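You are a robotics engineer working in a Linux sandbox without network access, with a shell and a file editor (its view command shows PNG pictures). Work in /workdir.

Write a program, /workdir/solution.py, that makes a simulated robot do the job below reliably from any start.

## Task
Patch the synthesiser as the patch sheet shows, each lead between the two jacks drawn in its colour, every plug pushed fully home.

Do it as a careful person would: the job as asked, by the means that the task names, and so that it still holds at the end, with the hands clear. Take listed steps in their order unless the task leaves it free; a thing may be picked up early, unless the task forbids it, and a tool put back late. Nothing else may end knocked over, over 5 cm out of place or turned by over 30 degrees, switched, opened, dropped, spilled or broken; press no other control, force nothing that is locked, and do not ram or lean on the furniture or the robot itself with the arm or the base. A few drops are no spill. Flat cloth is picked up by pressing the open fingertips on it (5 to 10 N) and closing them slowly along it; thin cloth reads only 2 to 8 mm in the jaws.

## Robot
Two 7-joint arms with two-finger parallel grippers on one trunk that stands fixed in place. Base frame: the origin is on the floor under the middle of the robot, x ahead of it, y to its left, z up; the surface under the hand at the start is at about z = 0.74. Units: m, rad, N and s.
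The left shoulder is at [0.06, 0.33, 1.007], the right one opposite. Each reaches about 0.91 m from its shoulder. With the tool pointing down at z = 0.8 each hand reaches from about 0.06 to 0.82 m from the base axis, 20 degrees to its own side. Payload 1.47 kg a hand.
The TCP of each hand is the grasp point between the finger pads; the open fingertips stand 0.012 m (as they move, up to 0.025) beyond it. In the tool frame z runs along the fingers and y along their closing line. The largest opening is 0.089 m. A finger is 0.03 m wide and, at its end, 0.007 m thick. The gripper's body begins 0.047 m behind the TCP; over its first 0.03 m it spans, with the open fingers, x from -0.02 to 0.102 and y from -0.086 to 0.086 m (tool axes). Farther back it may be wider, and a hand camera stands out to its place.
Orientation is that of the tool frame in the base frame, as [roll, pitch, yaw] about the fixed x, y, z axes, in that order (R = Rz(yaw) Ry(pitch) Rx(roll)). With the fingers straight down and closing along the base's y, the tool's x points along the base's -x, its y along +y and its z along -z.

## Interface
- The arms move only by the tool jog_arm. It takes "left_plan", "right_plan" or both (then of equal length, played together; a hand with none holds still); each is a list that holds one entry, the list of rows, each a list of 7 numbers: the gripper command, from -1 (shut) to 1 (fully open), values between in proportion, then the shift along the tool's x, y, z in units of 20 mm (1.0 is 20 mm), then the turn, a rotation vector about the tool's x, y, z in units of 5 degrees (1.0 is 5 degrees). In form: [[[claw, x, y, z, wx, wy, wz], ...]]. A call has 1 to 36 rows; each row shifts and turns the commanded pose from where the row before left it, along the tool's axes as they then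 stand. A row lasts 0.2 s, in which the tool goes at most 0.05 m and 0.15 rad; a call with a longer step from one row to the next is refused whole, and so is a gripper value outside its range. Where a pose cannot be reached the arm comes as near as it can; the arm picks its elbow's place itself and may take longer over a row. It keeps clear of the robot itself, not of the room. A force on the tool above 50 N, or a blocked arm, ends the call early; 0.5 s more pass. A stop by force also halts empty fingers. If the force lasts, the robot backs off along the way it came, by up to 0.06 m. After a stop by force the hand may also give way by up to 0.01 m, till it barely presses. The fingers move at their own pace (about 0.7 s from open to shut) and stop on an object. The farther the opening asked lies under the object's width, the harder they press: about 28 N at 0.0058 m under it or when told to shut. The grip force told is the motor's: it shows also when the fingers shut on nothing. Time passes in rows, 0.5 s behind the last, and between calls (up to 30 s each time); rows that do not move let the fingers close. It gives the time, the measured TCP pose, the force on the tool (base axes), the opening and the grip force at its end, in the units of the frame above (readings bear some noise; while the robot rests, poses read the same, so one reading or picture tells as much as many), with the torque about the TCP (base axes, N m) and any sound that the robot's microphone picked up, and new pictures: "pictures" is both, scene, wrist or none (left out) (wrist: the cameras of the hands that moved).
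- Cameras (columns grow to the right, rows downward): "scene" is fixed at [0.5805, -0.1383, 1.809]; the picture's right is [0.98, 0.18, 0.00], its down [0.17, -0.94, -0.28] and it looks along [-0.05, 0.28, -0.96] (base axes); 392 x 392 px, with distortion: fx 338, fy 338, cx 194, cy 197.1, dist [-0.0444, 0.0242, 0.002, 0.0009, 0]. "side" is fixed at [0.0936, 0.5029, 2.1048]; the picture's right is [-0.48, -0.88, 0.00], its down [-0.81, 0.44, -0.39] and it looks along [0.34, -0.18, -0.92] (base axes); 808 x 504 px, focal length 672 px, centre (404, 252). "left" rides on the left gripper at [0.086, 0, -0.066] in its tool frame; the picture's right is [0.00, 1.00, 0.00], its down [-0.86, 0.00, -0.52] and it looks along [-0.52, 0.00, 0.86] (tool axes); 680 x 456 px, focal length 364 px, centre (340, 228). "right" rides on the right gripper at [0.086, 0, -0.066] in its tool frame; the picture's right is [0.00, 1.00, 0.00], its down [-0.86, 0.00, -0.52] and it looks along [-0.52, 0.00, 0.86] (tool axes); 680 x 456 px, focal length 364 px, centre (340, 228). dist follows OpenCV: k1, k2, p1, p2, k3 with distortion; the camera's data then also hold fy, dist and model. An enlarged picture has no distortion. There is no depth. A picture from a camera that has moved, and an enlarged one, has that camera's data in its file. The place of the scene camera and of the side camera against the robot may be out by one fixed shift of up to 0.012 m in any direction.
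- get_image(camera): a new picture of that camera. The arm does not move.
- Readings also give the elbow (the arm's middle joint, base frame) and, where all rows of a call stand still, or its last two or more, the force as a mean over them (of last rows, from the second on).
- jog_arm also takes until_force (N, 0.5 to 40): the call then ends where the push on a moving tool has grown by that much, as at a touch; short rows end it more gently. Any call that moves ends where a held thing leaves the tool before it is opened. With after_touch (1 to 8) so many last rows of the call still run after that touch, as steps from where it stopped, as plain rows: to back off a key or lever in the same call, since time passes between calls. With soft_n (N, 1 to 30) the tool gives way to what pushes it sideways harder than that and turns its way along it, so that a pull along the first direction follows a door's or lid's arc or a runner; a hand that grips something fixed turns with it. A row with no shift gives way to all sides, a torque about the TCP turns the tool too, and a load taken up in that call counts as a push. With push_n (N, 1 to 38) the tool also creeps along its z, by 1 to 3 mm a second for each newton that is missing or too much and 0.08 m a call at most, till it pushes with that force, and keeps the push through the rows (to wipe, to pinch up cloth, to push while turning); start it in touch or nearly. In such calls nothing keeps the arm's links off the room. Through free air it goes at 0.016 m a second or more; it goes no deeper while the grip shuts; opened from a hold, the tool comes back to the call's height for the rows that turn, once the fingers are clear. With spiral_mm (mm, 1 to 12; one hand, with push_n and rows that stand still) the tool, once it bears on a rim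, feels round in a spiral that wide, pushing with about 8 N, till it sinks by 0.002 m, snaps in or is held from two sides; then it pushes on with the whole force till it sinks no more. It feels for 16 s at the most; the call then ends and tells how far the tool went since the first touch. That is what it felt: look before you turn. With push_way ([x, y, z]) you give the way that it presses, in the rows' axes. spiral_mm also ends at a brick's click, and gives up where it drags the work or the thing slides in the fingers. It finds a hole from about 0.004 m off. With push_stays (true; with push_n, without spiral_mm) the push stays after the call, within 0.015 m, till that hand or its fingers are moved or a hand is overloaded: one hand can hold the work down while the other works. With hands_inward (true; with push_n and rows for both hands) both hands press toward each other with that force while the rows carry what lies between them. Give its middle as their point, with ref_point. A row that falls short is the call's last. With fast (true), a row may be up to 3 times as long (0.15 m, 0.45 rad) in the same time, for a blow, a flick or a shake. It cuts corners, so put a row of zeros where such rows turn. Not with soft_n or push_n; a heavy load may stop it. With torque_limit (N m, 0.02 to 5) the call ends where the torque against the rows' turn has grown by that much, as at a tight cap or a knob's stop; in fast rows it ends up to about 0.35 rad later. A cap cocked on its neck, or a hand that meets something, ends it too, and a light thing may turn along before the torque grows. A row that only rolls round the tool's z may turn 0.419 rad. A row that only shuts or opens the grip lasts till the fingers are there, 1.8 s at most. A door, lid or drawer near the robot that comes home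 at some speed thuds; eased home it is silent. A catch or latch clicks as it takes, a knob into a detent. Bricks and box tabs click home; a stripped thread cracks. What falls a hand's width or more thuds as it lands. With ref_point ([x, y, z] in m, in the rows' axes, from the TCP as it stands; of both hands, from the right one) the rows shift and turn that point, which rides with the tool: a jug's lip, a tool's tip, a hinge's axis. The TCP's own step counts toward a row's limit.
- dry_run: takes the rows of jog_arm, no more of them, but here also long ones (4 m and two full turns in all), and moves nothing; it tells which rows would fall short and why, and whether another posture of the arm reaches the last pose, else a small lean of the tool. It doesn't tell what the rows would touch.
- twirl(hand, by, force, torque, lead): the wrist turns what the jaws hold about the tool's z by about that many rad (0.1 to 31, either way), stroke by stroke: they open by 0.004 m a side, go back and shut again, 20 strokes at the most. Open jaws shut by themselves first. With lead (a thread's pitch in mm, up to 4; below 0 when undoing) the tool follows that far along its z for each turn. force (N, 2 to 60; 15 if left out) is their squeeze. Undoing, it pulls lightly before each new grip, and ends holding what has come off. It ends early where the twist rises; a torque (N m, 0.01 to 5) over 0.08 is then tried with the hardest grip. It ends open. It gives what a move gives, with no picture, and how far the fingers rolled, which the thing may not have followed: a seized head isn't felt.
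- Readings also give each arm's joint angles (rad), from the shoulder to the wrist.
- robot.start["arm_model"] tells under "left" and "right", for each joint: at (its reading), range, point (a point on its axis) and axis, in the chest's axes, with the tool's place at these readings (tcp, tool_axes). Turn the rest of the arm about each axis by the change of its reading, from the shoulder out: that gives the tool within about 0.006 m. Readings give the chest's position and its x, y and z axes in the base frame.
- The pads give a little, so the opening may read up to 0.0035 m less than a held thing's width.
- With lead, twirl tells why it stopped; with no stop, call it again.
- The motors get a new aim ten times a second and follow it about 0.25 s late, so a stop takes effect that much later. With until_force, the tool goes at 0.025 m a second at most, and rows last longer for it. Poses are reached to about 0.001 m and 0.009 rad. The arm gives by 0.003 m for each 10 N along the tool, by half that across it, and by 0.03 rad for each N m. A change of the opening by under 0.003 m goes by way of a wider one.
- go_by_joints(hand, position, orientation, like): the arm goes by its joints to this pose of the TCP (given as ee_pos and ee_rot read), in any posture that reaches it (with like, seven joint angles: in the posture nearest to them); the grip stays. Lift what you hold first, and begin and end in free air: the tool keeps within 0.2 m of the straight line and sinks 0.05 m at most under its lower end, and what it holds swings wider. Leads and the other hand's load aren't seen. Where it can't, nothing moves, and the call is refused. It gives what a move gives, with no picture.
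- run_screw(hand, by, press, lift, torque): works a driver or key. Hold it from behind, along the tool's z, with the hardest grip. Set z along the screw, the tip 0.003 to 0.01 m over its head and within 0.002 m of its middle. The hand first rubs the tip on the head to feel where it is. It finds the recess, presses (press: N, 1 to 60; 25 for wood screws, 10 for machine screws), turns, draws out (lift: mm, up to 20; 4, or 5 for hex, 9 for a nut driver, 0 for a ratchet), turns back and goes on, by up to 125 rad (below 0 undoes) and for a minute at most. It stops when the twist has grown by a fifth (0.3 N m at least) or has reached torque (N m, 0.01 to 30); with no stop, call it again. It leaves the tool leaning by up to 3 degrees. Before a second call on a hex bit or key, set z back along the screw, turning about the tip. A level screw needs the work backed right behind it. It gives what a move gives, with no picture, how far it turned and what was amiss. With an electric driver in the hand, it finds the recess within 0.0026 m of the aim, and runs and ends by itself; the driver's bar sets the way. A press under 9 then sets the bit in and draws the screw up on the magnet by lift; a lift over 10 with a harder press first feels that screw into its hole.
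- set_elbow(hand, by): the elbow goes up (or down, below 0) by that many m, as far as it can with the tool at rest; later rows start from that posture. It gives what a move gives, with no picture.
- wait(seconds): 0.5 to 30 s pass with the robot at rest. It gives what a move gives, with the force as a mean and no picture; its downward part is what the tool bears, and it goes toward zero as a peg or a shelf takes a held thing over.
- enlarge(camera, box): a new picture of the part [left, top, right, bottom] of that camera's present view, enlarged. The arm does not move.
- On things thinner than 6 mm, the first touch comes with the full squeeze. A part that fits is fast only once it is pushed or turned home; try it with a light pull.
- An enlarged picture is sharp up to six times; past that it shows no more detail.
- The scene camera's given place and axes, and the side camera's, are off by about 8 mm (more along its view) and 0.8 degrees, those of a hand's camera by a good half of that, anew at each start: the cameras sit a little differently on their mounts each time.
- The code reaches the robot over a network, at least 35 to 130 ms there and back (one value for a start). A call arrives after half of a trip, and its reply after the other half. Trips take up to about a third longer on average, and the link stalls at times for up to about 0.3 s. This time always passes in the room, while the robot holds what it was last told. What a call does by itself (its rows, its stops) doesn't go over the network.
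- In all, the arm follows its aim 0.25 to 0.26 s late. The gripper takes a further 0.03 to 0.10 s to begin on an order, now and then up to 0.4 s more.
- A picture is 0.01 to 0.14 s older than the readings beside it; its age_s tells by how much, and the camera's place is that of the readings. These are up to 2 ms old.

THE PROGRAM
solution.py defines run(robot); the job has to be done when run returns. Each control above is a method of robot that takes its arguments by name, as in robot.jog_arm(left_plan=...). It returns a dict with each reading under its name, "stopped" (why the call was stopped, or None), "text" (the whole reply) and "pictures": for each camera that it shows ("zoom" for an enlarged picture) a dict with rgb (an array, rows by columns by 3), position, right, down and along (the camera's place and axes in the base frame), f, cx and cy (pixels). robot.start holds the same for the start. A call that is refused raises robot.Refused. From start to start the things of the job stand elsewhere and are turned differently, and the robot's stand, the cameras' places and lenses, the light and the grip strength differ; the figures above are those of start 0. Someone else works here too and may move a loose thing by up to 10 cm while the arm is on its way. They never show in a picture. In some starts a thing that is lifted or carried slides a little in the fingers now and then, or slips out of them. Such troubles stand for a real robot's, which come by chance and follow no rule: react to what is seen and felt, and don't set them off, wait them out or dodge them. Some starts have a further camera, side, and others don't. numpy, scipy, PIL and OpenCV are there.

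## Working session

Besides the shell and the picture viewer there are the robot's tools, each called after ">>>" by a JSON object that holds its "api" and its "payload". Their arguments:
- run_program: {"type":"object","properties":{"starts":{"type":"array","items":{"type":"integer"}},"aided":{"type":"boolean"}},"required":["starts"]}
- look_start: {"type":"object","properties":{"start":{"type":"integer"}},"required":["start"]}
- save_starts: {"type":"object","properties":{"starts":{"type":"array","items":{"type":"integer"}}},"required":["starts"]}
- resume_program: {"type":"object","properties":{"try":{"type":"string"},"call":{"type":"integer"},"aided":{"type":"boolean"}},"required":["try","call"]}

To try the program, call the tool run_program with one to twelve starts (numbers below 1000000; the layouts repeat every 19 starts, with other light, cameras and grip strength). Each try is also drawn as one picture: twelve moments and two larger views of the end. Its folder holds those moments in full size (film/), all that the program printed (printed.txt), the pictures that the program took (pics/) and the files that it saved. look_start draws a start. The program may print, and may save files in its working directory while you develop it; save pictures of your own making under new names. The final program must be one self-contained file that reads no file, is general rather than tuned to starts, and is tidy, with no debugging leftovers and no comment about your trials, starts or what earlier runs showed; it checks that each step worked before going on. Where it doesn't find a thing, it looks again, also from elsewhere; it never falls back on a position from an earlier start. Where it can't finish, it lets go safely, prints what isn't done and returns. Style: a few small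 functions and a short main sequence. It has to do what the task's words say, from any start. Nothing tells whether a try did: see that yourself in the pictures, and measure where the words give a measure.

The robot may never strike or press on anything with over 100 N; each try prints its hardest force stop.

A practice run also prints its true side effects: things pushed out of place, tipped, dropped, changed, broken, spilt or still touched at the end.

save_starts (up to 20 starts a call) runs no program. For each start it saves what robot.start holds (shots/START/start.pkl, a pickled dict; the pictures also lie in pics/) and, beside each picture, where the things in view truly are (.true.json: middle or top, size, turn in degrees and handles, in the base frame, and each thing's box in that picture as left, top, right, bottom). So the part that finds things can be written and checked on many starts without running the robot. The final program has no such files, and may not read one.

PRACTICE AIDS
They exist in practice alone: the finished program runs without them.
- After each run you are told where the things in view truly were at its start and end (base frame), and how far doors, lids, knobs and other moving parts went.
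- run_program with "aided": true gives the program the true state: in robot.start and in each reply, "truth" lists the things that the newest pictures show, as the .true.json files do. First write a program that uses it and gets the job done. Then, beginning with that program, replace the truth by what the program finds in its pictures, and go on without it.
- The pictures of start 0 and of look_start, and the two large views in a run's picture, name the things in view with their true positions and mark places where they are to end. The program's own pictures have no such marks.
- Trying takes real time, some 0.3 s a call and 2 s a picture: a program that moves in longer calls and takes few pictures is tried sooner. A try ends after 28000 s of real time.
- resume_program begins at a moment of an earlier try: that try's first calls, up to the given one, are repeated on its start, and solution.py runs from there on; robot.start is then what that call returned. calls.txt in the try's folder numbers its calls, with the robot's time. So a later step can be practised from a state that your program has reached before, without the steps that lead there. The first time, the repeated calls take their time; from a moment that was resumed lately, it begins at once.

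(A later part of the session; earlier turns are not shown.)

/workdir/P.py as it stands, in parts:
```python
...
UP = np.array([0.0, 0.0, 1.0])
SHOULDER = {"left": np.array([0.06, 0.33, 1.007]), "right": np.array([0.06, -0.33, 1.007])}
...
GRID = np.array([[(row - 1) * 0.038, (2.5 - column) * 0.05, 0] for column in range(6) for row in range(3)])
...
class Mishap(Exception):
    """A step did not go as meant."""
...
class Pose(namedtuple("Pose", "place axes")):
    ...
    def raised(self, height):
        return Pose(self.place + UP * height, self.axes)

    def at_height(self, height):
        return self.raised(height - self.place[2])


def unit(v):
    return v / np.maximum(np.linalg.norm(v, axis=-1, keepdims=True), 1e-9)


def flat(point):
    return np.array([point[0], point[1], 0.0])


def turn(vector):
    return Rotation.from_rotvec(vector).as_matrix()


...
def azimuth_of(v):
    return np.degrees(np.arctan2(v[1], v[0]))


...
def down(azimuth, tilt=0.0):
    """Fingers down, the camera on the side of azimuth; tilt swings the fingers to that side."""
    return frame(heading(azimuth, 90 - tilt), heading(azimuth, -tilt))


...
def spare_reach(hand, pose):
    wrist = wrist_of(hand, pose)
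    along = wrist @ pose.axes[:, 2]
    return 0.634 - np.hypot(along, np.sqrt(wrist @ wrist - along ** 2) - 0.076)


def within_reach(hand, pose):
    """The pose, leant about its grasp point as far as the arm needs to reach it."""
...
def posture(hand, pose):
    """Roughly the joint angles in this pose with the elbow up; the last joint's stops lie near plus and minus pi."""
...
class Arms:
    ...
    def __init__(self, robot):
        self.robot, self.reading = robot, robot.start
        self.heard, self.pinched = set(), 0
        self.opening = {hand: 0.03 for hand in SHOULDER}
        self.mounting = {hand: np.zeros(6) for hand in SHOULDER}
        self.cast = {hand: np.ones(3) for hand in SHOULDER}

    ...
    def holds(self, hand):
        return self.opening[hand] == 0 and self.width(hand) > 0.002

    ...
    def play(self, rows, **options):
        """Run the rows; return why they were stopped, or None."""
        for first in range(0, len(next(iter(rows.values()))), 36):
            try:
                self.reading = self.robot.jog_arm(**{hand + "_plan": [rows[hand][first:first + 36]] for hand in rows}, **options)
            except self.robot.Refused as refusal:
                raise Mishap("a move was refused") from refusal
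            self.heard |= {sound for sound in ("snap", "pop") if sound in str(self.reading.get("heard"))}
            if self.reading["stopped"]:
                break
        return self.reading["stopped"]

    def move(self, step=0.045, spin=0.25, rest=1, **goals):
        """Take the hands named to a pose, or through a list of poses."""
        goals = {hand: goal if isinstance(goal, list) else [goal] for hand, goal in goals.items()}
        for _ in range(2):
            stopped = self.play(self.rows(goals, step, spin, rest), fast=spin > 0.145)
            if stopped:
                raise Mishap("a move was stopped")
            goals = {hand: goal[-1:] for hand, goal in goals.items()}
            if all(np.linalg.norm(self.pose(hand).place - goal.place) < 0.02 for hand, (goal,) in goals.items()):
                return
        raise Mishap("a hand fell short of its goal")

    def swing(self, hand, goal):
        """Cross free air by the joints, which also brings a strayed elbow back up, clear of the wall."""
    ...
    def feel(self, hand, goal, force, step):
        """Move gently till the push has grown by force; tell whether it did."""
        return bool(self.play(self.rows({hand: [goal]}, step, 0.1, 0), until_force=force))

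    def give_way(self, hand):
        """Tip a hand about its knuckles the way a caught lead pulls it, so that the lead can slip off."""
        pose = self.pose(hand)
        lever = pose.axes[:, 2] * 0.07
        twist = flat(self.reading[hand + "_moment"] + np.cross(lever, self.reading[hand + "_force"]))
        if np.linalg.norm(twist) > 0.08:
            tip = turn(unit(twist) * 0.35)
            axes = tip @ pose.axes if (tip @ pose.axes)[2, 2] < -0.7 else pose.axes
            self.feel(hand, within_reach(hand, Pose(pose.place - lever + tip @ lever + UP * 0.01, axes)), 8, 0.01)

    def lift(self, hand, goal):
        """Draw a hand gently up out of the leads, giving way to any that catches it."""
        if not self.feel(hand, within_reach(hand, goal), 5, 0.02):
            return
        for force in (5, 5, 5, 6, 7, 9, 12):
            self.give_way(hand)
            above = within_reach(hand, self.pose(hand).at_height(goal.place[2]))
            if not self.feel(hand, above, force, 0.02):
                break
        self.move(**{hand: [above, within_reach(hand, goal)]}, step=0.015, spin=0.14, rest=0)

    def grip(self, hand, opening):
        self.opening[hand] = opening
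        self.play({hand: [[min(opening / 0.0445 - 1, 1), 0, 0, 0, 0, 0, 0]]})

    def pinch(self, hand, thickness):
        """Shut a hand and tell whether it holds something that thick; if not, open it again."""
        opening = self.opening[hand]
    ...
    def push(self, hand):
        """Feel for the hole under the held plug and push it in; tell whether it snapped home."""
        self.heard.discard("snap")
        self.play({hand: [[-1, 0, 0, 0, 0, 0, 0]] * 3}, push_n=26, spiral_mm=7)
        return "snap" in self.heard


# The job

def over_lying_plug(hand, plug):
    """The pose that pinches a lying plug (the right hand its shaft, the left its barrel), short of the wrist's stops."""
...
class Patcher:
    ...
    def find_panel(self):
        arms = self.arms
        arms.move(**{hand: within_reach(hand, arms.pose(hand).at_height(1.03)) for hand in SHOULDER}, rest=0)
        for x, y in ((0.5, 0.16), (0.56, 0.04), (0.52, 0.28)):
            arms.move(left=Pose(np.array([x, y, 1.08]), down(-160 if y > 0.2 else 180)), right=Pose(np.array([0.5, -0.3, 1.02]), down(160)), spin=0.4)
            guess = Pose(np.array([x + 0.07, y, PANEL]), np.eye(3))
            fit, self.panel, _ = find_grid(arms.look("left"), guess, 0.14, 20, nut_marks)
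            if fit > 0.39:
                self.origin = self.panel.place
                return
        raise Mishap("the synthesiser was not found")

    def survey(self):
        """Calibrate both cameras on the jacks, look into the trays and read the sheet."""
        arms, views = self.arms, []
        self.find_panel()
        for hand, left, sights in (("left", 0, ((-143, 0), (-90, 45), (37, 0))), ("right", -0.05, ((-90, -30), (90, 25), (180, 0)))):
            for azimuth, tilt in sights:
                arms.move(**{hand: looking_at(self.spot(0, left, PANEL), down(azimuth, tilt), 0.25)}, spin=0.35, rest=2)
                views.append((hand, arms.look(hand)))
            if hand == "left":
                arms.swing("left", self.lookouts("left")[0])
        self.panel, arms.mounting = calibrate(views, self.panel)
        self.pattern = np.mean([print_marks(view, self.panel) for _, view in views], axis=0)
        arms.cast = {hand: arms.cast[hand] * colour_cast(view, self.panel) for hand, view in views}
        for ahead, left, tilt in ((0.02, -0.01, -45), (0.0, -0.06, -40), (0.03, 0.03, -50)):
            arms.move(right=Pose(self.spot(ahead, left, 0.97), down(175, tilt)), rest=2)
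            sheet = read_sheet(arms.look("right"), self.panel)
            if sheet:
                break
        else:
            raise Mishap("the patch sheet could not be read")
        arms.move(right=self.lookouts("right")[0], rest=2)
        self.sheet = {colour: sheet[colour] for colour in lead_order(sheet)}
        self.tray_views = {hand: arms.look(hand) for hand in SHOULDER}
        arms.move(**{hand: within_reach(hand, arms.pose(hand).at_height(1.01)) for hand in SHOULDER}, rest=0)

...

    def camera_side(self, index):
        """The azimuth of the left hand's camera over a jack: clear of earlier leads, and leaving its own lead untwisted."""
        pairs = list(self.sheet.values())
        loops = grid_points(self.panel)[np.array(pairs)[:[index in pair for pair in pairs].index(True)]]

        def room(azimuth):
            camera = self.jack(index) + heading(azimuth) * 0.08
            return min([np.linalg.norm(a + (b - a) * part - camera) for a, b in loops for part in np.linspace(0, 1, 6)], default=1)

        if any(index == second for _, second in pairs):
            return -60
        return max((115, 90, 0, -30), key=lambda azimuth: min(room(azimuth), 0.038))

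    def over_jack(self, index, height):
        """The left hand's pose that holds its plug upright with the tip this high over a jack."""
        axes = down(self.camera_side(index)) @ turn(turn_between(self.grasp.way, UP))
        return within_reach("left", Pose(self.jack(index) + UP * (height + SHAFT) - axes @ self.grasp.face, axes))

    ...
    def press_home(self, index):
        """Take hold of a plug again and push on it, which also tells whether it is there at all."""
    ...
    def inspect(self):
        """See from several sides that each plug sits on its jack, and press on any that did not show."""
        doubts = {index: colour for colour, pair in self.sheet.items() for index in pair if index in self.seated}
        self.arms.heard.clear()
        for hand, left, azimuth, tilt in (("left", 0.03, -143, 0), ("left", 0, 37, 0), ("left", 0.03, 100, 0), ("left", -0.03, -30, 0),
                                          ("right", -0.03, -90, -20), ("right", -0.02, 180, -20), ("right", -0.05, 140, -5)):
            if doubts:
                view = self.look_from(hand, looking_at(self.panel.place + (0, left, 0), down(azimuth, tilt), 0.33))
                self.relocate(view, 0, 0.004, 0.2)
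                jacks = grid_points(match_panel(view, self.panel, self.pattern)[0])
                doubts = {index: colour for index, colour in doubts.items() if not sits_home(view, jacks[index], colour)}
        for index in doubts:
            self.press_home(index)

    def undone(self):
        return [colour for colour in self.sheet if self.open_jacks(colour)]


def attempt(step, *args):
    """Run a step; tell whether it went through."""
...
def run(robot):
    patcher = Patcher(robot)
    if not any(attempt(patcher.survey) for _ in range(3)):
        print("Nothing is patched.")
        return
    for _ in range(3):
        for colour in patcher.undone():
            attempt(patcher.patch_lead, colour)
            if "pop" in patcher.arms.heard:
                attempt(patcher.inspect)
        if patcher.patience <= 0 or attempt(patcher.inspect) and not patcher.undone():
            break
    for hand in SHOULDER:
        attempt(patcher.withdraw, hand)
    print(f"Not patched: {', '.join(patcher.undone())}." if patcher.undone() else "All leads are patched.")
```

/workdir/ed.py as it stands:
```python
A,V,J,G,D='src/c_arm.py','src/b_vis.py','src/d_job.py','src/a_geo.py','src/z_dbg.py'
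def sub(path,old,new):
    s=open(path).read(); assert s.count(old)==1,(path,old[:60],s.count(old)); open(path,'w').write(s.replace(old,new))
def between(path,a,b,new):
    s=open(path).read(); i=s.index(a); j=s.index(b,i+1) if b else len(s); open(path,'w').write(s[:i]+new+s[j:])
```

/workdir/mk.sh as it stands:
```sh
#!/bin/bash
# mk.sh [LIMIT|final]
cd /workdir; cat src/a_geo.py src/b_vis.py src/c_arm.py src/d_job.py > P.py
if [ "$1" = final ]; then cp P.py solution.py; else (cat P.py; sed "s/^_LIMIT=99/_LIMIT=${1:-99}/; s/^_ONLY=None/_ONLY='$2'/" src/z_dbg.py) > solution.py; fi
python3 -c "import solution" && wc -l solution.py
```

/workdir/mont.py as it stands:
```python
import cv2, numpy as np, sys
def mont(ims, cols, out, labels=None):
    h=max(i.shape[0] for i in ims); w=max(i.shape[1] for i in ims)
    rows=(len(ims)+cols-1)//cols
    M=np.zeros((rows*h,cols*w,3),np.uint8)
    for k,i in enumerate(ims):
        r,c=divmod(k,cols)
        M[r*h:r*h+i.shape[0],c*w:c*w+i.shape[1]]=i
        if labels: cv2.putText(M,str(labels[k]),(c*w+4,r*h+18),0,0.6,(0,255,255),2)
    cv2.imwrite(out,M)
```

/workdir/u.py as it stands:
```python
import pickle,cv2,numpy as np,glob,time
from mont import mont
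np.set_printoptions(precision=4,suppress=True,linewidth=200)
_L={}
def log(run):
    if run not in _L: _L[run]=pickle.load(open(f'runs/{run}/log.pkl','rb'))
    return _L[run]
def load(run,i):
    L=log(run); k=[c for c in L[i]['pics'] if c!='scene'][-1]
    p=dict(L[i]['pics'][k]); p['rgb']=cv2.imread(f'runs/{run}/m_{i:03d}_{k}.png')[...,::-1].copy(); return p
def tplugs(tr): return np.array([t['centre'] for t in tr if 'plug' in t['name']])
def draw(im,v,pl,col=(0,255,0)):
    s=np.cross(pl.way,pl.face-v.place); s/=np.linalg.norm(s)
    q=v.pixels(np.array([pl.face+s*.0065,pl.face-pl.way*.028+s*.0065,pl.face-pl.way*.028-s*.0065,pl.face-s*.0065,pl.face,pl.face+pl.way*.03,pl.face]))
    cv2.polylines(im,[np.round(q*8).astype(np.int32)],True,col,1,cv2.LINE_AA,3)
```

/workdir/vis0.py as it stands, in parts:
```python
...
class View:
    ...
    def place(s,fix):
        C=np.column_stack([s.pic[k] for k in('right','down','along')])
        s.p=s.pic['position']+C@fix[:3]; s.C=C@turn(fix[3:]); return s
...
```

View /workdir/v/a.png

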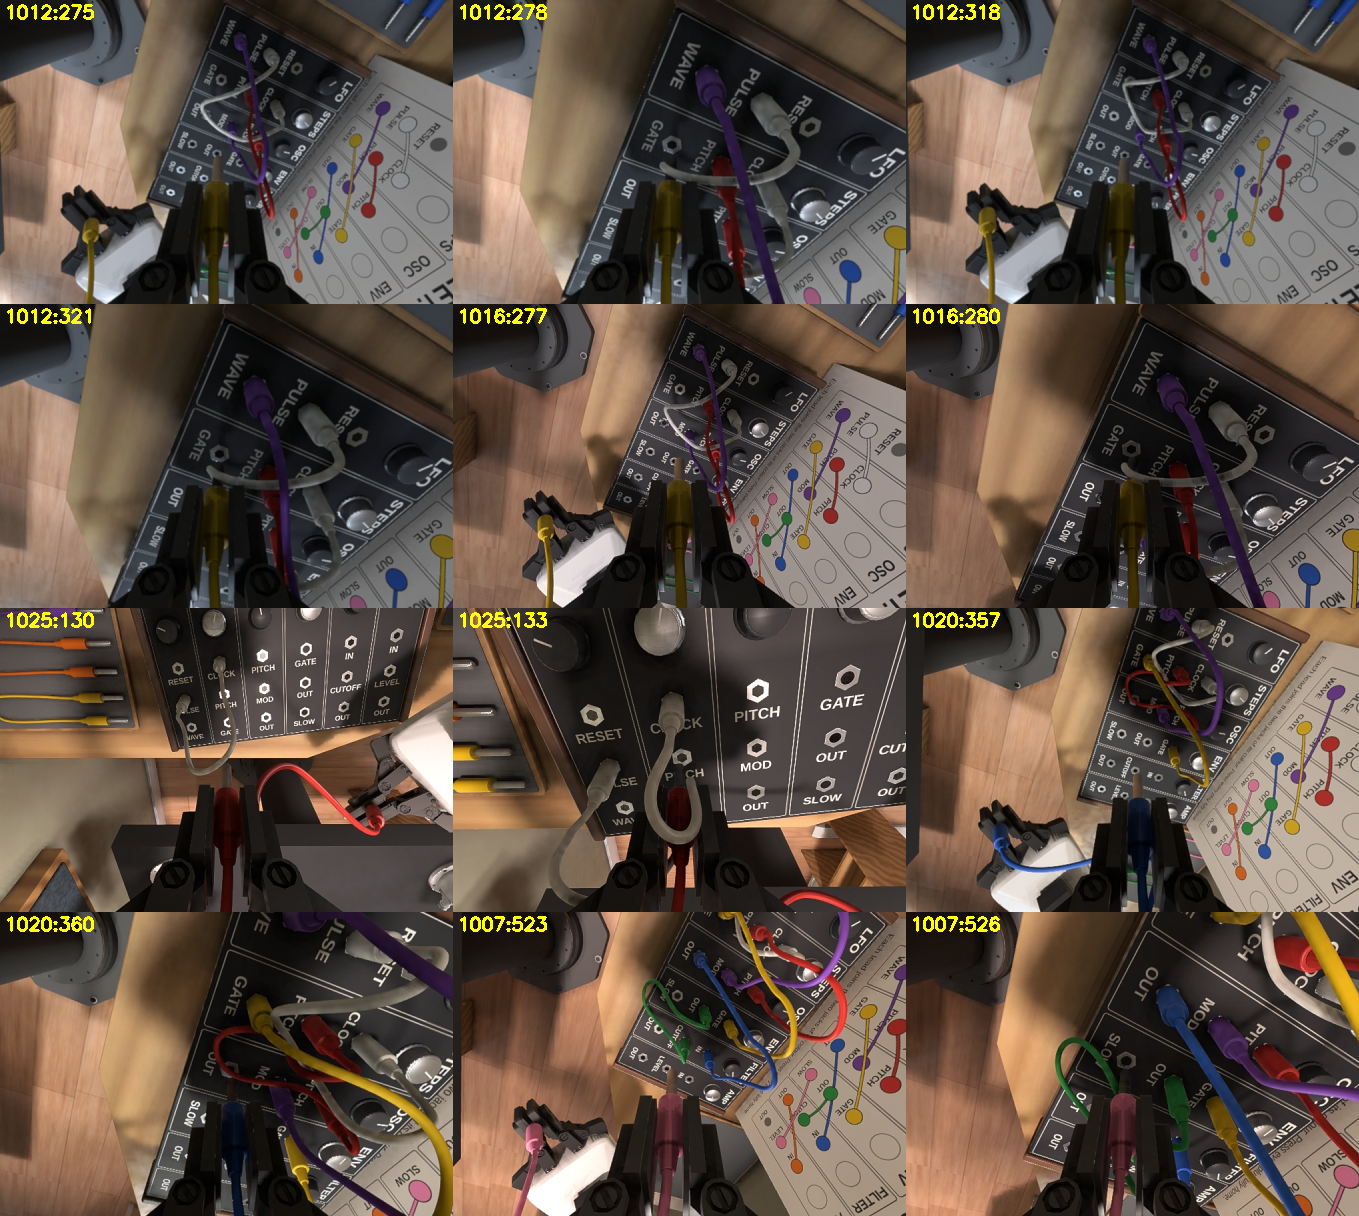

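```bash
cd /workdir; python3 lg.py 023_start1023 0 8 -q | cut -c1-260; python3 lg.py 023_start1020 0 4 -q | cut -c1-260; python3 lg.py 023_start1007 528 560 | cut -c1-200|tail -22; tail -4 runs/023_start1007/calls.txt | cut -c1-200; python3 lg.py 023_start1022 675 717 | cut -c1-160; cat mksc.py
```

```text
0 survey.find_panel.move t=1 r1 L(0.472,0.372,1.030) w29.8 q(0.7,2.1,0.2,1.3,2.9) R(0.491,-0.615,1.031) w29.6 q(-0.5,1.7,0.1,1.3,2.5)
1 survey.find_panel.move t=5 r3 L(0.501,0.157,1.079) w29.8 q(0.4,1.7,0.0,1.4,-2.8) R(0.500,-0.301,1.020) w29.6 q(-0.2,2.0,-0.0,1.2,-2.7)
3 attempt.survey.move t=8 r2 L(0.614,0.096,0.960) w29.8 q(0.5,1.4,-0.2,1.3,-2.0)
5 attempt.survey.move t=10 r2 L(0.616,0.187,0.918) w29.8 q(0.4,1.8,0.6,1.0,-2.0) the left forearm leant on something, up to 61 N | stopped in row 5 (left hand): the arm was blocked (forearm on something outside); the commanded pose is now the measured one
6 attempt.survey.move MISHAP ('amovewasstopped',)
7 survey.find_panel.move t=12 r1 L(0.616,0.187,1.030) w29.8 q(0.4,1.6,0.6,1.3,-1.9) R(0.499,-0.299,1.030) w29.6 q(-0.2,2.0,-0.0,1.3,-2.7)
0 survey.find_panel.move t=7 r4 L(0.356,0.305,1.036) w29.6 q(-0.3,2.4,-0.2,1.4,-2.2) R(0.502,-0.100,1.028) w29.5 q(0.4,1.8,-0.0,1.3,-2.6) the left forearm leant on something, up to 73 N | stopped in row 25 (left hand): the arm was blocked (forearm on something
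1 survey.find_panel.move MISHAP ('amovewasstopped',)
2 survey.find_panel.move t=8 r1 L(0.357,0.305,1.030) w29.6 q(-0.3,2.4,-0.2,1.4,-2.2) R(0.502,-0.100,1.030) w29.5 q(0.4,1.8,-0.0,1.3,-2.6)
3 survey.find_panel.move t=10 r1 L(0.500,0.159,1.079) w29.6 q(-0.4,1.7,-0.0,1.4,-2.8) R(0.500,-0.300,1.020) w29.5 q(0.1,2.0,0.0,1.2,-2.7)
534 leave_plug.lift.feel t=915 r19 L(0.459,0.237,1.049) w21.7
535 take.swing t=920 r6 L(0.394,0.051,1.080) w21.7
536 take.move t=922 r2 L(0.394,0.053,1.010) w39.5
538 take PLUG pink fit 0.81 (0.395,0.051,0.921) way (-0.37,-0.43,-0.82)
539 take.move t=924 r4 L(0.409,0.066,0.949) w39.5
540 take.pinch.grip t=926 r4 L(0.409,0.066,0.949) w12.9
541 take.grip t=927 r4 R(0.394,0.034,0.903) w35.0
542 take.move t=928 r3 R(0.432,-0.005,0.903) w35.0
543 plug_second.move t=932 r11 L(0.511,0.089,0.965) w12.9 R(0.494,-0.211,1.019) w35.0
544 insert note [([0.5118,0.0883,0.7905]),[([0.0014,0.,0.035]),([0.0039,0.,1.]),1.0],[-60]]
546 plug_second.insert.relocate PANEL (-1.7,-0.7,0.0) 0.66
547 plug_second.insert.move t=935 r6 L(0.511,0.089,0.871) w12.9
549 plug_second.insert.relocate PANEL (-1.8,-0.6,0.0) 0.50
550 plug_second.insert.move t=938 r7 L(0.509,0.089,0.858) w12.9
551 plug_second.insert.push t=943 r22 L(0.510,0.089,0.824) w12.9 the left tool went since the first touch: [0.0004, -0.0003, -0.0122] | heard: snap | stopped in row 3 (left hand): it sank and bears ag
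552 insert.leave_plug.grip t=944 r3 L(0.510,0.089,0.824) w21.8
553 leave_plug.lift.feel t=954 r13 L(0.536,0.046,1.050) w21.8
554 lead note ('orange',)
555 fetch.search.lying_plug PLUG orange fit 0.83 (0.515,0.445,0.755) way (0.02,-0.99,-0.15)
556 fetch.search.lying_plug PLUG orange fit 0.18 (0.618,-0.226,0.743) way (-0.99,-0.02,0.17)
557 search.look_from.swing t=960 r5 L(0.544,0.444,1.040) w21.8
558 search.look_from.move t=962 r1 L(0.544,0.445,0.931) w21.8
430 971.6 s jog_arm
431 973.2 s jog_arm
432 974.0 s jog_arm
433 974.4 s jog_arm
675 inspect.press_home.grip t=1062 r4 L(0.501,0.219,0.833) w12.9 F(-2,-1,0)
676 inspect.press_home.feel t=1064 r6 L(0.501,0.219,0.833) w12.9 F(-4,-2,2) TOUCH
677 press_home.leave_plug.grip t=1065 r3 L(0.502,0.220,0.833) w21.5
678 leave_plug.lift.feel t=1074 r11 L(0.482,0.266,1.050) w21.5
679 press_home.straddle.grip t=1076 r1 L(0.481,0.266,1.050) w23.7
680 straddle.look_from.swing t=1079 r3 L(0.507,0.170,1.040) w23.7
681 straddle.look_from.move t=1080 r1 L(0.507,0.170,1.035) w23.7
683 press_home.straddle.relocate PANEL (0.1,-0.2,0.0) 0.50
684 press_home.straddle.move t=1083 r5 L(0.507,0.170,0.888) w23.7
686 press_home.straddle.relocate PANEL (0.0,0.0,0.0) 0.40
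687 press_home.straddle.move t=1085 r6 L(0.507,0.169,0.885) w23.7
688 press_home.straddle.feel t=1088 r12 L(0.507,0.170,0.834) w23.7
689 inspect.press_home.grip t=1089 r6 L(0.506,0.170,0.834) w12.8 F(-1,-2,3)
690 inspect.press_home.feel t=1091 r10 L(0.506,0.170,0.834) w12.8 F(-0,-3,0) TOUCH
691 press_home.leave_plug.grip t=1092 r5 L(0.507,0.171,0.834) w22.1
692 leave_plug.lift.feel t=1096 r18 L(0.526,0.171,0.917) w22.1 TOUCH
694 leave_plug.lift.feel t=1098 r5 L(0.524,0.171,0.920) w22.1 F(-2,0,-5) TOUCH
696 lift.give_way.feel t=1100 r6 L(0.502,0.172,0.933) w22.6 F(-0,-2,-7)
697 leave_plug.lift.feel t=1101 r5 L(0.502,0.172,0.933) w22.6 F(-2,-2,-7) TOUCH
699 leave_plug.lift.feel t=1102 r4 L(0.501,0.173,0.933) w22.6 F(0,-2,-6) TOUCH
701 leave_plug.lift.feel t=1104 r4 L(0.501,0.173,0.934) w22.6 F(-1,-2,-7) TOUCH
703 lift.give_way.feel t=1106 r7 L(0.505,0.158,0.933) w21.5 F(-2,-1,-6) TOUCH
704 leave_plug.lift.feel t=1107 r4 L(0.502,0.158,0.935) w21.5 F(-2,-1,-7) TOUCH
706 lift.give_way.feel t=1109 r5 L(0.494,0.165,0.938) w22.4 F(2,-4,-7) TOUCH
707 leave_plug.lift.feel t=1110 r5 L(0.492,0.164,0.940) w22.4 F(1,-3,-9) TOUCH
709 lift.give_way.feel t=1112 r6 L(0.503,0.163,0.936) w22.0 F(-2,-1,-8) TOUCH
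710 leave_plug.lift.feel t=1114 r6 L(0.499,0.162,0.938) w22.0 F(-0,-1,-9) TOUCH
712 leave_plug.lift.move t=1117 r24 L(0.555,0.172,1.037) w21.7 F(2,-0,-27)
713 attempt.withdraw.swing t=1118 r12 L(0.491,0.291,1.067) w21.7 F(-5,5,-23)
# mksc.py start:scenario ...
import sys,subprocess,pickle,numpy as np
subprocess.run(['./mk.sh','9'],stdout=subprocess.DEVNULL); S={}
for a in sys.argv[1:]:
    s,n=a.split(':'); st=pickle.load(open(f'shots/{s}/start.pkl','rb')); S[tuple(np.round(list(st['left_ee_pos'])+list(st['right_ee_pos']),3).tolist())]=n
assert len(S)==len(sys.argv)-1
open('solution.py','a').write(f'\n_SCEN={S!r}\n'+open('src/y_scen.py').read()); import solution; print(S)
```

View /workdir/runs/023_start1023/film.png

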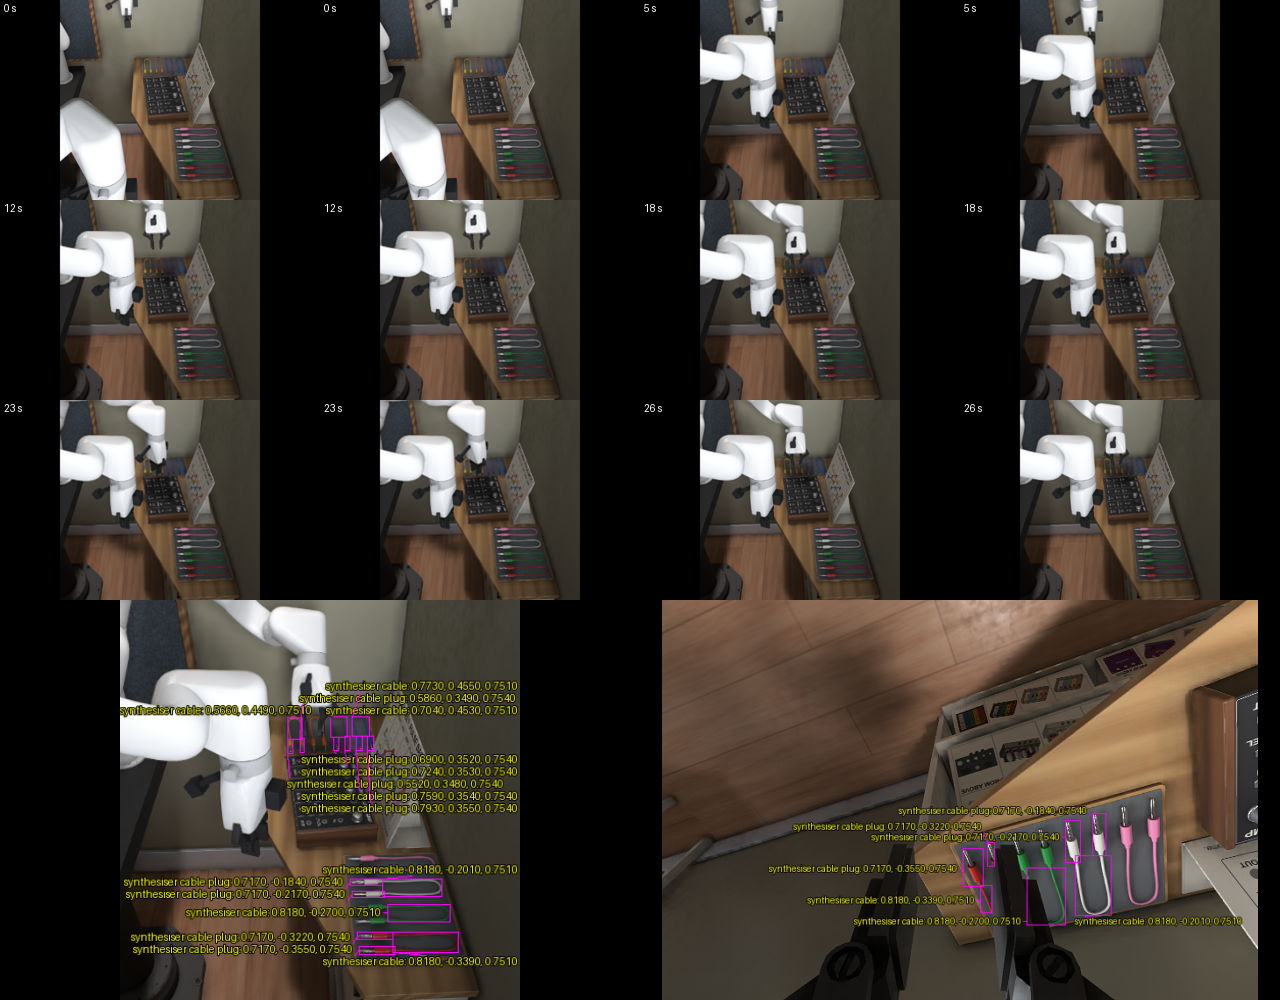

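```bash
cd /workdir; ls runs/023_start1007/film runs/023_start1007/pics | tail -18; tail -8 runs/023_start1007/calls.txt; ls runs/023_start1007/m_5[4-9]* runs/023_start1022/m_69* runs/023_start1022/m_68*;  python3 - <<'E'
from u import *
import glob
fs=sorted(glob.glob('runs/023_start1007/film/*'))[-1:]+sorted(glob.glob('runs/023_start1007/m_*'))[-2:]+[glob.glob(f'runs/023_start1022/m_{i}_*')[0] for i in (682,685,693,695,700,711)]
ims=[cv2.resize(cv2.imread(f),(453,304),interpolation=cv2.INTER_AREA) for f in fs]
mont(ims,3,'v/a.png',[f[-14:] for f in fs])
E
```

```text
445_right.json
445_right.png
448_right.json
448_right.png
452_left.json
452_left.png
454_left.json
454_left.png
465_left.json
465_left.png
471_left.json
471_left.png
473_left.json
473_left.png
480_left.json
480_left.png
482_left.json
482_left.png
426 961.5 s jog_arm
427 961.5 s get_image
428 966.5 s jog_arm
429 966.6 s get_image
430 971.6 s jog_arm
431 973.2 s jog_arm
432 974.0 s jog_arm
433 974.4 s jog_arm
runs/023_start1007/m_545_left.png
runs/023_start1007/m_548_left.png
runs/023_start1007/m_559_left.png
runs/023_start1007/m_563_left.png
runs/023_start1022/m_682_left.png
runs/023_start1022/m_685_left.png
runs/023_start1022/m_693_left.png
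runs/023_start1022/m_695_left.png
runs/023_start1022/m_698_left.png
```

View /workdir/v/a.png

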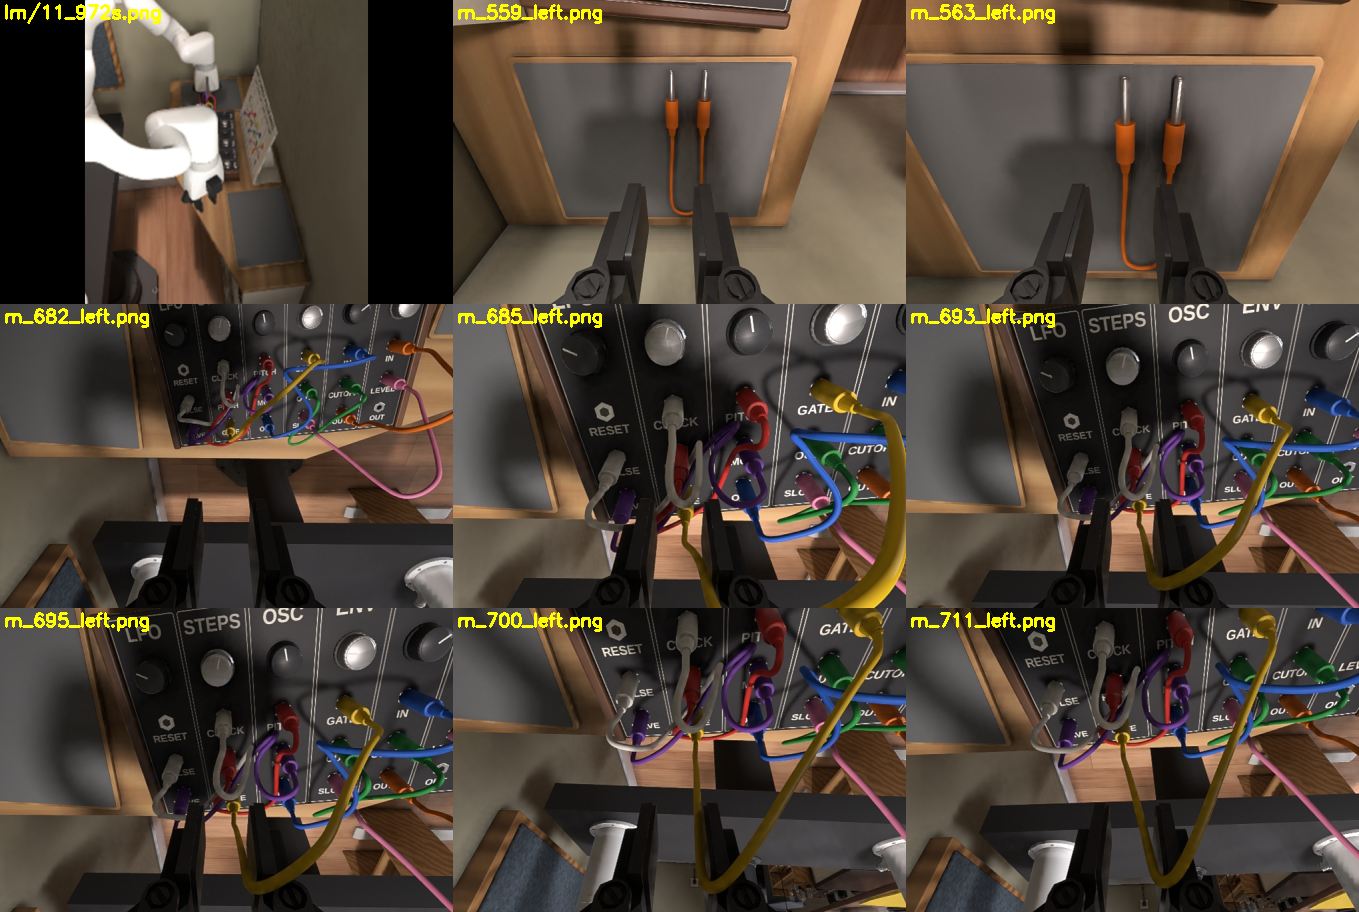

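View /workdir/runs/023_start1007/film.png

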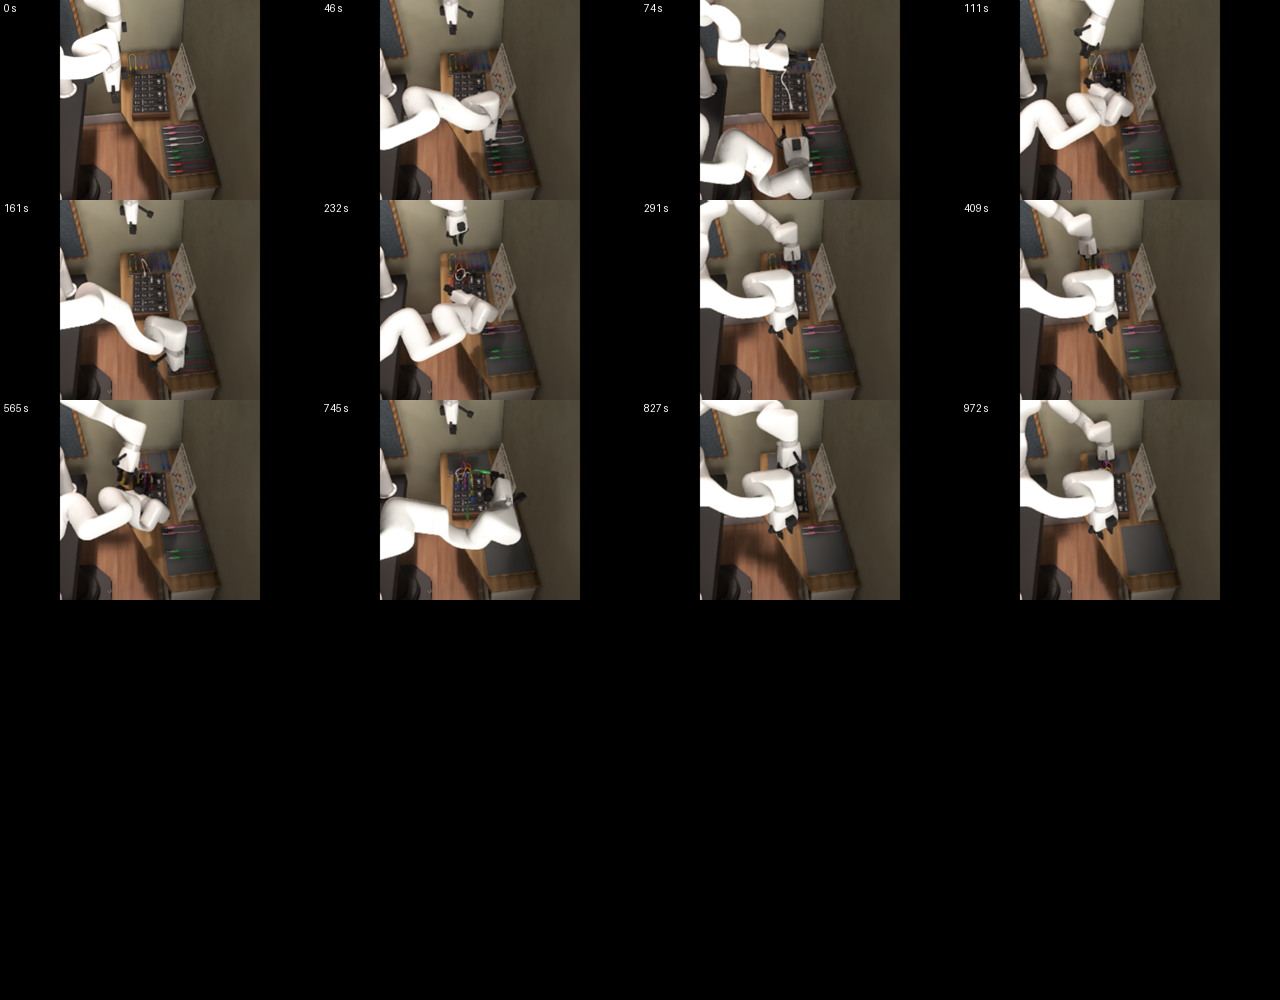

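```bash
cd /workdir; python3 - <<'E'
import pickle,glob,numpy as np,P
from scipy.spatial.transform import Rotation as R
from u import *
np.set_printoptions(precision=2,suppress=True,linewidth=200)
rows=[]
for f in glob.glob('shots/*/start.pkl'):
    s=pickle.load(open(f,'rb')); r=[]
    for h in ('left','right'):
        A=R.from_euler('xyz',s[h+'_ee_rot']).as_matrix()
        r+=list(s[h+'_ee_pos'])+[A[2,2],P.azimuth_of(A[:,0])%360,s[h+'_joint angles'][2],s[h+'_joint angles'][6],s[h+'_elbow'][1]]
    rows.append(r)
rows=np.array(rows); print(len(rows)); print(rows.min(0)); print(rows.max(0)); print(np.sort(rows[:,6])); print(np.sort(rows[:,14]))
for d in sorted(glob.glob('runs/02[13]_*')):
    L=log(d[5:]); c=[r for r in L if r['name']=='calibrate']
    Sy=c[-1]['out'][0][0][1] if c else 0.1
    print(d[5:],[(round(r['left_elbow'][1]-Sy,2),round(r['left_joint angles'][2],1)) for r in L[:10] if r['name'] in('jog_arm','go_by_joints')])
E
cat el.py | head -30
```

```text
19
[  0.35   0.24   1.    -1.   179.97  -0.64  -2.91   0.08   0.38  -0.59   1.    -1.   179.97  -0.64  -2.62  -0.37]
[  0.54   0.45   1.11  -1.   180.09   0.85   3.02   0.47   0.51  -0.03   1.11  -1.   180.09   0.43   2.56  -0.29]
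[-2.91 -2.86 -2.81 -2.78 -2.78 -2.74 -2.73 -2.65  2.23  2.61  2.64  2.65  2.7   2.72  2.79  2.84  2.87  3.02  3.02]
[-2.62 -2.61 -2.59 -2.58 -2.58 -2.52 -2.5  -2.5  -2.48 -2.47 -2.46 -2.46 -2.46 -2.45 -2.44 -2.44 -2.41  2.55  2.56]
021_start101 [(np.float64(0.24), -0.6), (np.float64(0.15), -0.5), (np.float64(0.13), -0.5), (np.float64(0.15), -0.7), (np.float64(0.11), -0.8), (np.float64(0.18), -0.0)]
021_start1234 [(np.float64(0.2), -0.2), (np.float64(0.17), 0.0), (np.float64(0.16), 0.0), (np.float64(0.19), -0.2), (np.float64(0.15), -0.0), (np.float64(0.2), 0.0)]
021_start222 [(np.float64(0.12), 0.6), (np.float64(0.17), 0.3), (np.float64(0.16), 0.3), (np.float64(0.2), 0.1), (np.float64(0.16), 0.2), (np.float64(0.2), 0.1)]
021_start24680 [(np.float64(0.27), -0.3), (np.float64(0.17), -0.3), (np.float64(0.15), -0.3), (np.float64(0.18), -0.5), (np.float64(0.15), -0.3), (np.float64(0.19), -0.0)]
021_start333 [(np.float64(0.02), 0.8), (np.float64(0.16), 0.4), (np.float64(0.16), 0.4), (np.float64(0.23), 0.3), (np.float64(0.15), 0.1), (np.float64(0.21), 0.2)]
021_start45 [(np.float64(-0.02), 0.7), (np.float64(0.12), 0.4), (np.float64(0.13), 0.3), (np.float64(0.18), 0.2), (np.float64(0.13), 0.3), (np.float64(0.17), 0.2)]
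021_start48 [(np.float64(0.08), 0.7), (np.float64(0.17), 0.4), (np.float64(0.16), 0.4), (np.float64(0.23), 0.3), (np.float64(0.15), 0.1), (np.float64(0.21), 0.2)]
021_start5678 [(np.float64(0.17), 0.5), (np.float64(0.21), 0.1), (np.float64(0.17), 0.1), (np.float64(0.25), 0.1), (np.float64(0.14), -0.3), (np.float64(0.23), 0.0)]
021_start58 [(np.float64(0.12), 0.8), (np.float64(0.16), 0.5), (np.float64(0.16), 0.5), (np.float64(0.21), 0.4), (np.float64(0.17), 0.5), (np.float64(0.19), 0.2)]
021_start777777 [(np.float64(0.27), -0.1), (np.float64(0.23), -0.1), (np.float64(0.18), -0.1), (np.float64(0.24), -0.2), (np.float64(0.16), -0.3), (np.float64(0.24), 0.0)]
023_start1007 [(np.float64(0.25), -0.7), (np.float64(0.1), -0.7), (np.float64(0.1), -0.8), (np.float64(0.08), -1.0), (np.float64(0.09), -1.1), (np.float64(0.14), 0.0)]
023_start1009 [(np.float64(0.18), -0.1), (np.float64(0.15), 0.1), (np.float64(0.14), 0.1), (np.float64(0.19), -0.1), (np.float64(0.12), -0.1), (np.float64(0.19), 0.1)]
023_start1011 [(np.float64(0.29), -0.3), (np.float64(0.18), -0.3), (np.float64(0.15), -0.3), (np.float64(0.19), -0.5), (np.float64(0.14), -0.5), (np.float64(0.2), 0.0)]
023_start1012 [(np.float64(0.2), -0.2), (np.float64(0.16), -0.0), (np.float64(0.15), 0.0), (np.float64(0.18), -0.2), (np.float64(0.15), -0.1), (np.float64(0.19), -0.0)]
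023_start1015 [(np.float64(0.05), 0.8), (np.float64(0.1), 0.5), (np.float64(0.11), 0.4), (np.float64(0.17), 0.3), (np.float64(0.11), 0.4), (np.float64(0.15), 0.2)]
023_start1016 [(np.float64(0.28), -0.5), (np.float64(0.18), -0.5), (np.float64(0.11), -0.5), (np.float64(0.16), -0.6), (np.float64(0.06), -1.0), (np.float64(0.21), 0.1)]
023_start1017 [(np.float64(0.27), -0.4), (np.float64(0.17), -0.5), (np.float64(0.12), -0.5), (np.float64(0.16), -0.6), (np.float64(0.08), -0.9), (np.float64(0.2), 0.1)]
023_start1019 [(np.float64(0.28), -0.1), (np.float64(0.22), -0.0), (np.float64(0.18), 0.0), (np.float64(0.24), -0.1), (np.float64(0.17), -0.2), (np.float64(0.24), 0.0)]
023_start1020 [(np.float64(0.28), -0.3), (np.float64(0.28), -0.3), (np.float64(0.17), -0.4), (np.float64(0.15), -0.4), (np.float64(0.18), -0.6), (np.float64(0.14), -0.6)]
023_start1022 [(np.float64(0.11), 1.1), (np.float64(0.21), 0.6), (np.float64(0.22), 0.8), (np.float64(0.27), 0.6), (np.float64(0.21), 0.6), (np.float64(0.24), 0.1)]
023_start1023 [(0.17, 0.7), (0.21, 0.4), (0.2, 0.5), (0.26, 0.4), (0.25, 0.4), (0.21, 0.6)]
023_start1025 [(np.float64(0.2), -0.1), (np.float64(0.17), 0.1), (np.float64(0.16), 0.1), (np.float64(0.19), -0.2), (np.float64(0.16), 0.0), (np.float64(0.19), -0.1)]
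import sys
from u import *
L=log(sys.argv[1]); h=sys.argv[2]
for i,r in enumerate(L):
    if 'opts' in r and (h+'_plan' in r['opts'] or r['opts'].get('hand')==h) and 'grip' not in r['who'] and 'feel' not in r['who'] and int(sys.argv[3])<=i<=int(sys.argv[4]):
        print(i,r['who'][-22:],np.round(r[h+'_ee_pos'],2),'el',np.round(r[h+'_elbow'],2),np.round(r[h+'_joint angles'],1))
```

```bash
cd /workdir; python3 - <<'E'
from ed import *
between(A,'    def give_way(self, hand):','    def grip(self, hand, opening):','''    def give_way(self, hand):
        """Tip a hand about its knuckles the way a caught lead pulls it; if it pulls straight down, slacken it and spread the fingers."""
        pose, force = self.pose(hand), self.reading[hand + "_force"]
        lever = pose.axes[:, 2] * 0.07
        twist = flat(self.reading[hand + "_moment"] + np.cross(lever, force))
        if np.linalg.norm(twist) > 0.08:
            tip = turn(unit(twist) * 0.35)
            axes = tip @ pose.axes if (tip @ pose.axes)[2, 2] < -0.7 else pose.axes
            self.feel(hand, within_reach(hand, Pose(pose.place - lever + tip @ lever + UP * 0.01, axes)), 8, 0.01)
        elif force[2] < -4:
            self.feel(hand, pose.raised(-0.025), 12, 0.01)
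            if not self.holds(hand):
                self.grip(hand, 0.06)

    def lift(self, hand, goal):
        """Draw a hand gently up out of the leads, giving way to any that catches it."""
        if not self.feel(hand, within_reach(hand, goal), 5, 0.02):
            return
        for force in (5, 5, 5, 6, 7, 9):
            self.tugged |= force > 5
            self.give_way(hand)
            if not self.feel(hand, within_reach(hand, self.pose(hand).at_height(goal.place[2])), force, 0.02):
                self.move(**{hand: within_reach(hand, goal)}, spin=0.14, rest=0)
                return
        raise Mishap("a hand was caught in a lead")

''')
sub(A,"self.heard, self.pinched = set(), 0","self.snapped, self.tugged, self.pinched = False, False, 0")
sub(A,'''            self.heard |= {sound for sound in ("snap", "pop") if sound in str(self.reading.get("heard"))}
''','''            self.snapped |= "snap" in str(self.reading.get("heard"))
            self.tugged |= "pop" in str(self.reading.get("heard"))
''')
sub(A,'''        self.heard.discard("snap")
''','''        self.snapped = False
''')
sub(A,'''return "snap" in self.heard''','return self.snapped')
sub(A,'''            if stopped:
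                raise Mishap("a move was stopped")
            goals''','''            if stopped:
                self.tugged = True
                raise Mishap("a move was stopped")
            goals''')
sub(J,'''        arms.move(**{hand: within_reach(hand, arms.pose(hand).at_height(1.03)) for hand in SHOULDER}, rest=0)
        for x, y in ((0.5, 0.16), (0.56, 0.04), (0.52, 0.28)):
            arms.move(left=Pose(np.array([x, y, 1.08]), down(-160 if y > 0.2 else 180)), right=Pose(np.array([0.5, -0.3, 1.02]), down(160)), spin=0.4)
''','''        arms.swing("right", Pose(np.array([0.5, -0.3, 1.04]), down(160)))
        for x, y in ((0.5, 0.16), (0.56, 0.04), (0.52, 0.28)):
            arms.swing("left", Pose(np.array([x, y, 1.08]), down(-160 if y > 0.2 else 180)))
            for hand in SHOULDER:
                arms.grip(hand, 0.03)
''')
sub(J,'''            for hand in SHOULDER:
                arms.grip(hand, 0.03)
''','')
sub(J,'''        arms.swing("right", Pose(np.array([0.5, -0.3, 1.04]), down(160)))
''','''        for hand in SHOULDER:
            arms.grip(hand, 0.03)
        arms.swing("right", Pose(np.array([0.5, -0.3, 1.04]), down(160)))
''')
sub(J,'(("left", 0, ((-143, 0), (-90, 45), (37, 0)))','(("left", -0.015, ((-143, 0), (-90, 33), (37, 0)))')
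between(J,'    def camera_side(self, index):','    def over_jack(self, index, height):','''    def camera_side(self, index):
        """The azimuth of the left hand's camera over a jack, chosen so that the finished loop leans back, away from the open jacks."""
        second = any(index == pair[1] for pair in self.sheet.values())
        return azimuth_of(self.panel.axes[:, 0]) + (CAM_B if second else CAM_G if index == 10 else 115)

''')
sub(J,"# The job\n","# The job\nCAM_B, CAM_G = -130, 130\n")
sub(J,"        self.arms.heard.clear()\n","")
sub(J,'''        for index in doubts:
            self.press_home(index)
''','''        for index in doubts:
            self.press_home(index)
        self.arms.tugged = False
''')
between(J,'    for _ in range(3):\n        for colour in patcher.undone():','    for hand in SHOULDER:\n        attempt(patcher.withdraw','''    for _ in range(3):
        for colour in patcher.undone():
            attempt(patcher.patch_lead, colour)
        if patcher.arms.tugged and patcher.patience > 0:
            attempt(patcher.inspect)
''')
E
cat > mkvar.py <<'E'
# mkvar.py LIMIT 'start:python' ... : per-start settings
import sys,subprocess,pickle,numpy as np
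subprocess.run(['./mk.sh',sys.argv[1]],stdout=subprocess.DEVNULL); S={}
for a in sys.argv[2:]:
    s,n=a.split(':',1); st=pickle.load(open(f'shots/{s}/start.pkl','rb')); S[tuple(np.round(list(st['left_ee_pos'])+list(st['right_ee_pos']),3).tolist())]=n
open('solution.py','a').write(f'''
_VAR={S!r}
_run0=run
def run(robot):
    k=np.r_[robot.start['left_ee_pos'],robot.start['right_ee_pos']]
    exec(_VAR[min(_VAR,key=lambda q:np.abs(k-q).sum())],globals())
    _run0(robot)
'''); import solution
E
sed -i 's/^_MAXM=6/_MAXM=2/' src/z_dbg.py
python3 mkvar.py 9 '5:CAM_B,CAM_G=-120,0' '9:CAM_B,CAM_G=-120,130' '13:CAM_B,CAM_G=-135,0' '18:CAM_B,CAM_G=-135,125' '4:CAM_B,CAM_G=-100,130' '16:CAM_B,CAM_G=-150,130'; grep -n "heard" P.py; python3 - <<'E'
import P,numpy as np
# reach of the B poses and J7
for S in ((0.51,0.15),(0.62,0.10),(0.52,0.21),(0.56,0.09)):
    for az in (-60,-100,-135,-150):
        out=[]
        for k in (5,7,14,17):
            p=P.Pose(np.array([*S,0.79])+P.GRID[k]+(0,0,.034),P.down(az)); out.append((round(P.spare_reach('left',p),3),round(P.posture('left',p)[6],1)))
        print(S,az,[(float(a),float(b)) for a,b in out])
E
```

```text
468:            self.snapped |= "snap" in str(self.reading.get("heard"))
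469:            self.tugged |= "pop" in str(self.reading.get("heard"))
(0.51, 0.15) -60 [(0.206, -0.8), (0.229, -0.7), (0.155, -0.6), (0.13, -0.5)]
(0.51, 0.15) -100 [(0.206, -1.5), (0.229, -1.4), (0.155, -1.3), (0.13, -1.2)]
(0.51, 0.15) -135 [(0.206, -2.1), (0.229, -2.0), (0.155, -1.9), (0.13, -1.8)]
(0.51, 0.15) -150 [(0.206, -2.4), (0.229, -2.3), (0.155, -2.1), (0.13, -2.1)]
(0.62, 0.1) -60 [(0.088, -0.8), (0.11, -0.7), (0.035, -0.6), (0.011, -0.5)]
(0.62, 0.1) -100 [(0.088, -1.5), (0.11, -1.4), (0.035, -1.3), (0.011, -1.2)]
(0.62, 0.1) -135 [(0.088, -2.1), (0.11, -2.0), (0.035, -1.9), (0.011, -1.8)]
(0.62, 0.1) -150 [(0.088, -2.4), (0.11, -2.3), (0.035, -2.1), (0.011, -2.1)]
(0.52, 0.21) -60 [(0.205, -1.0), (0.235, -0.8), (0.171, -0.7), (0.151, -0.6)]
(0.52, 0.21) -100 [(0.205, -1.7), (0.235, -1.5), (0.171, -1.4), (0.151, -1.3)]
(0.52, 0.21) -135 [(0.205, -2.3), (0.235, -2.2), (0.171, -2.0), (0.151, -1.9)]
(0.52, 0.21) -150 [(0.205, -2.5), (0.235, -2.4), (0.171, -2.2), (0.151, -2.2)]
(0.56, 0.09) -60 [(0.143, -0.7), (0.161, -0.6), (0.083, -0.5), (0.056, -0.5)]
(0.56, 0.09) -100 [(0.143, -1.4), (0.161, -1.3), (0.083, -1.2), (0.056, -1.1)]
(0.56, 0.09) -135 [(0.143, -2.1), (0.161, -2.0), (0.083, -1.8), (0.056, -1.8)]
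(0.56, 0.09) -150 [(0.143, -2.3), (0.161, -2.2), (0.083, -2.1), (0.056, -2.0)]
```

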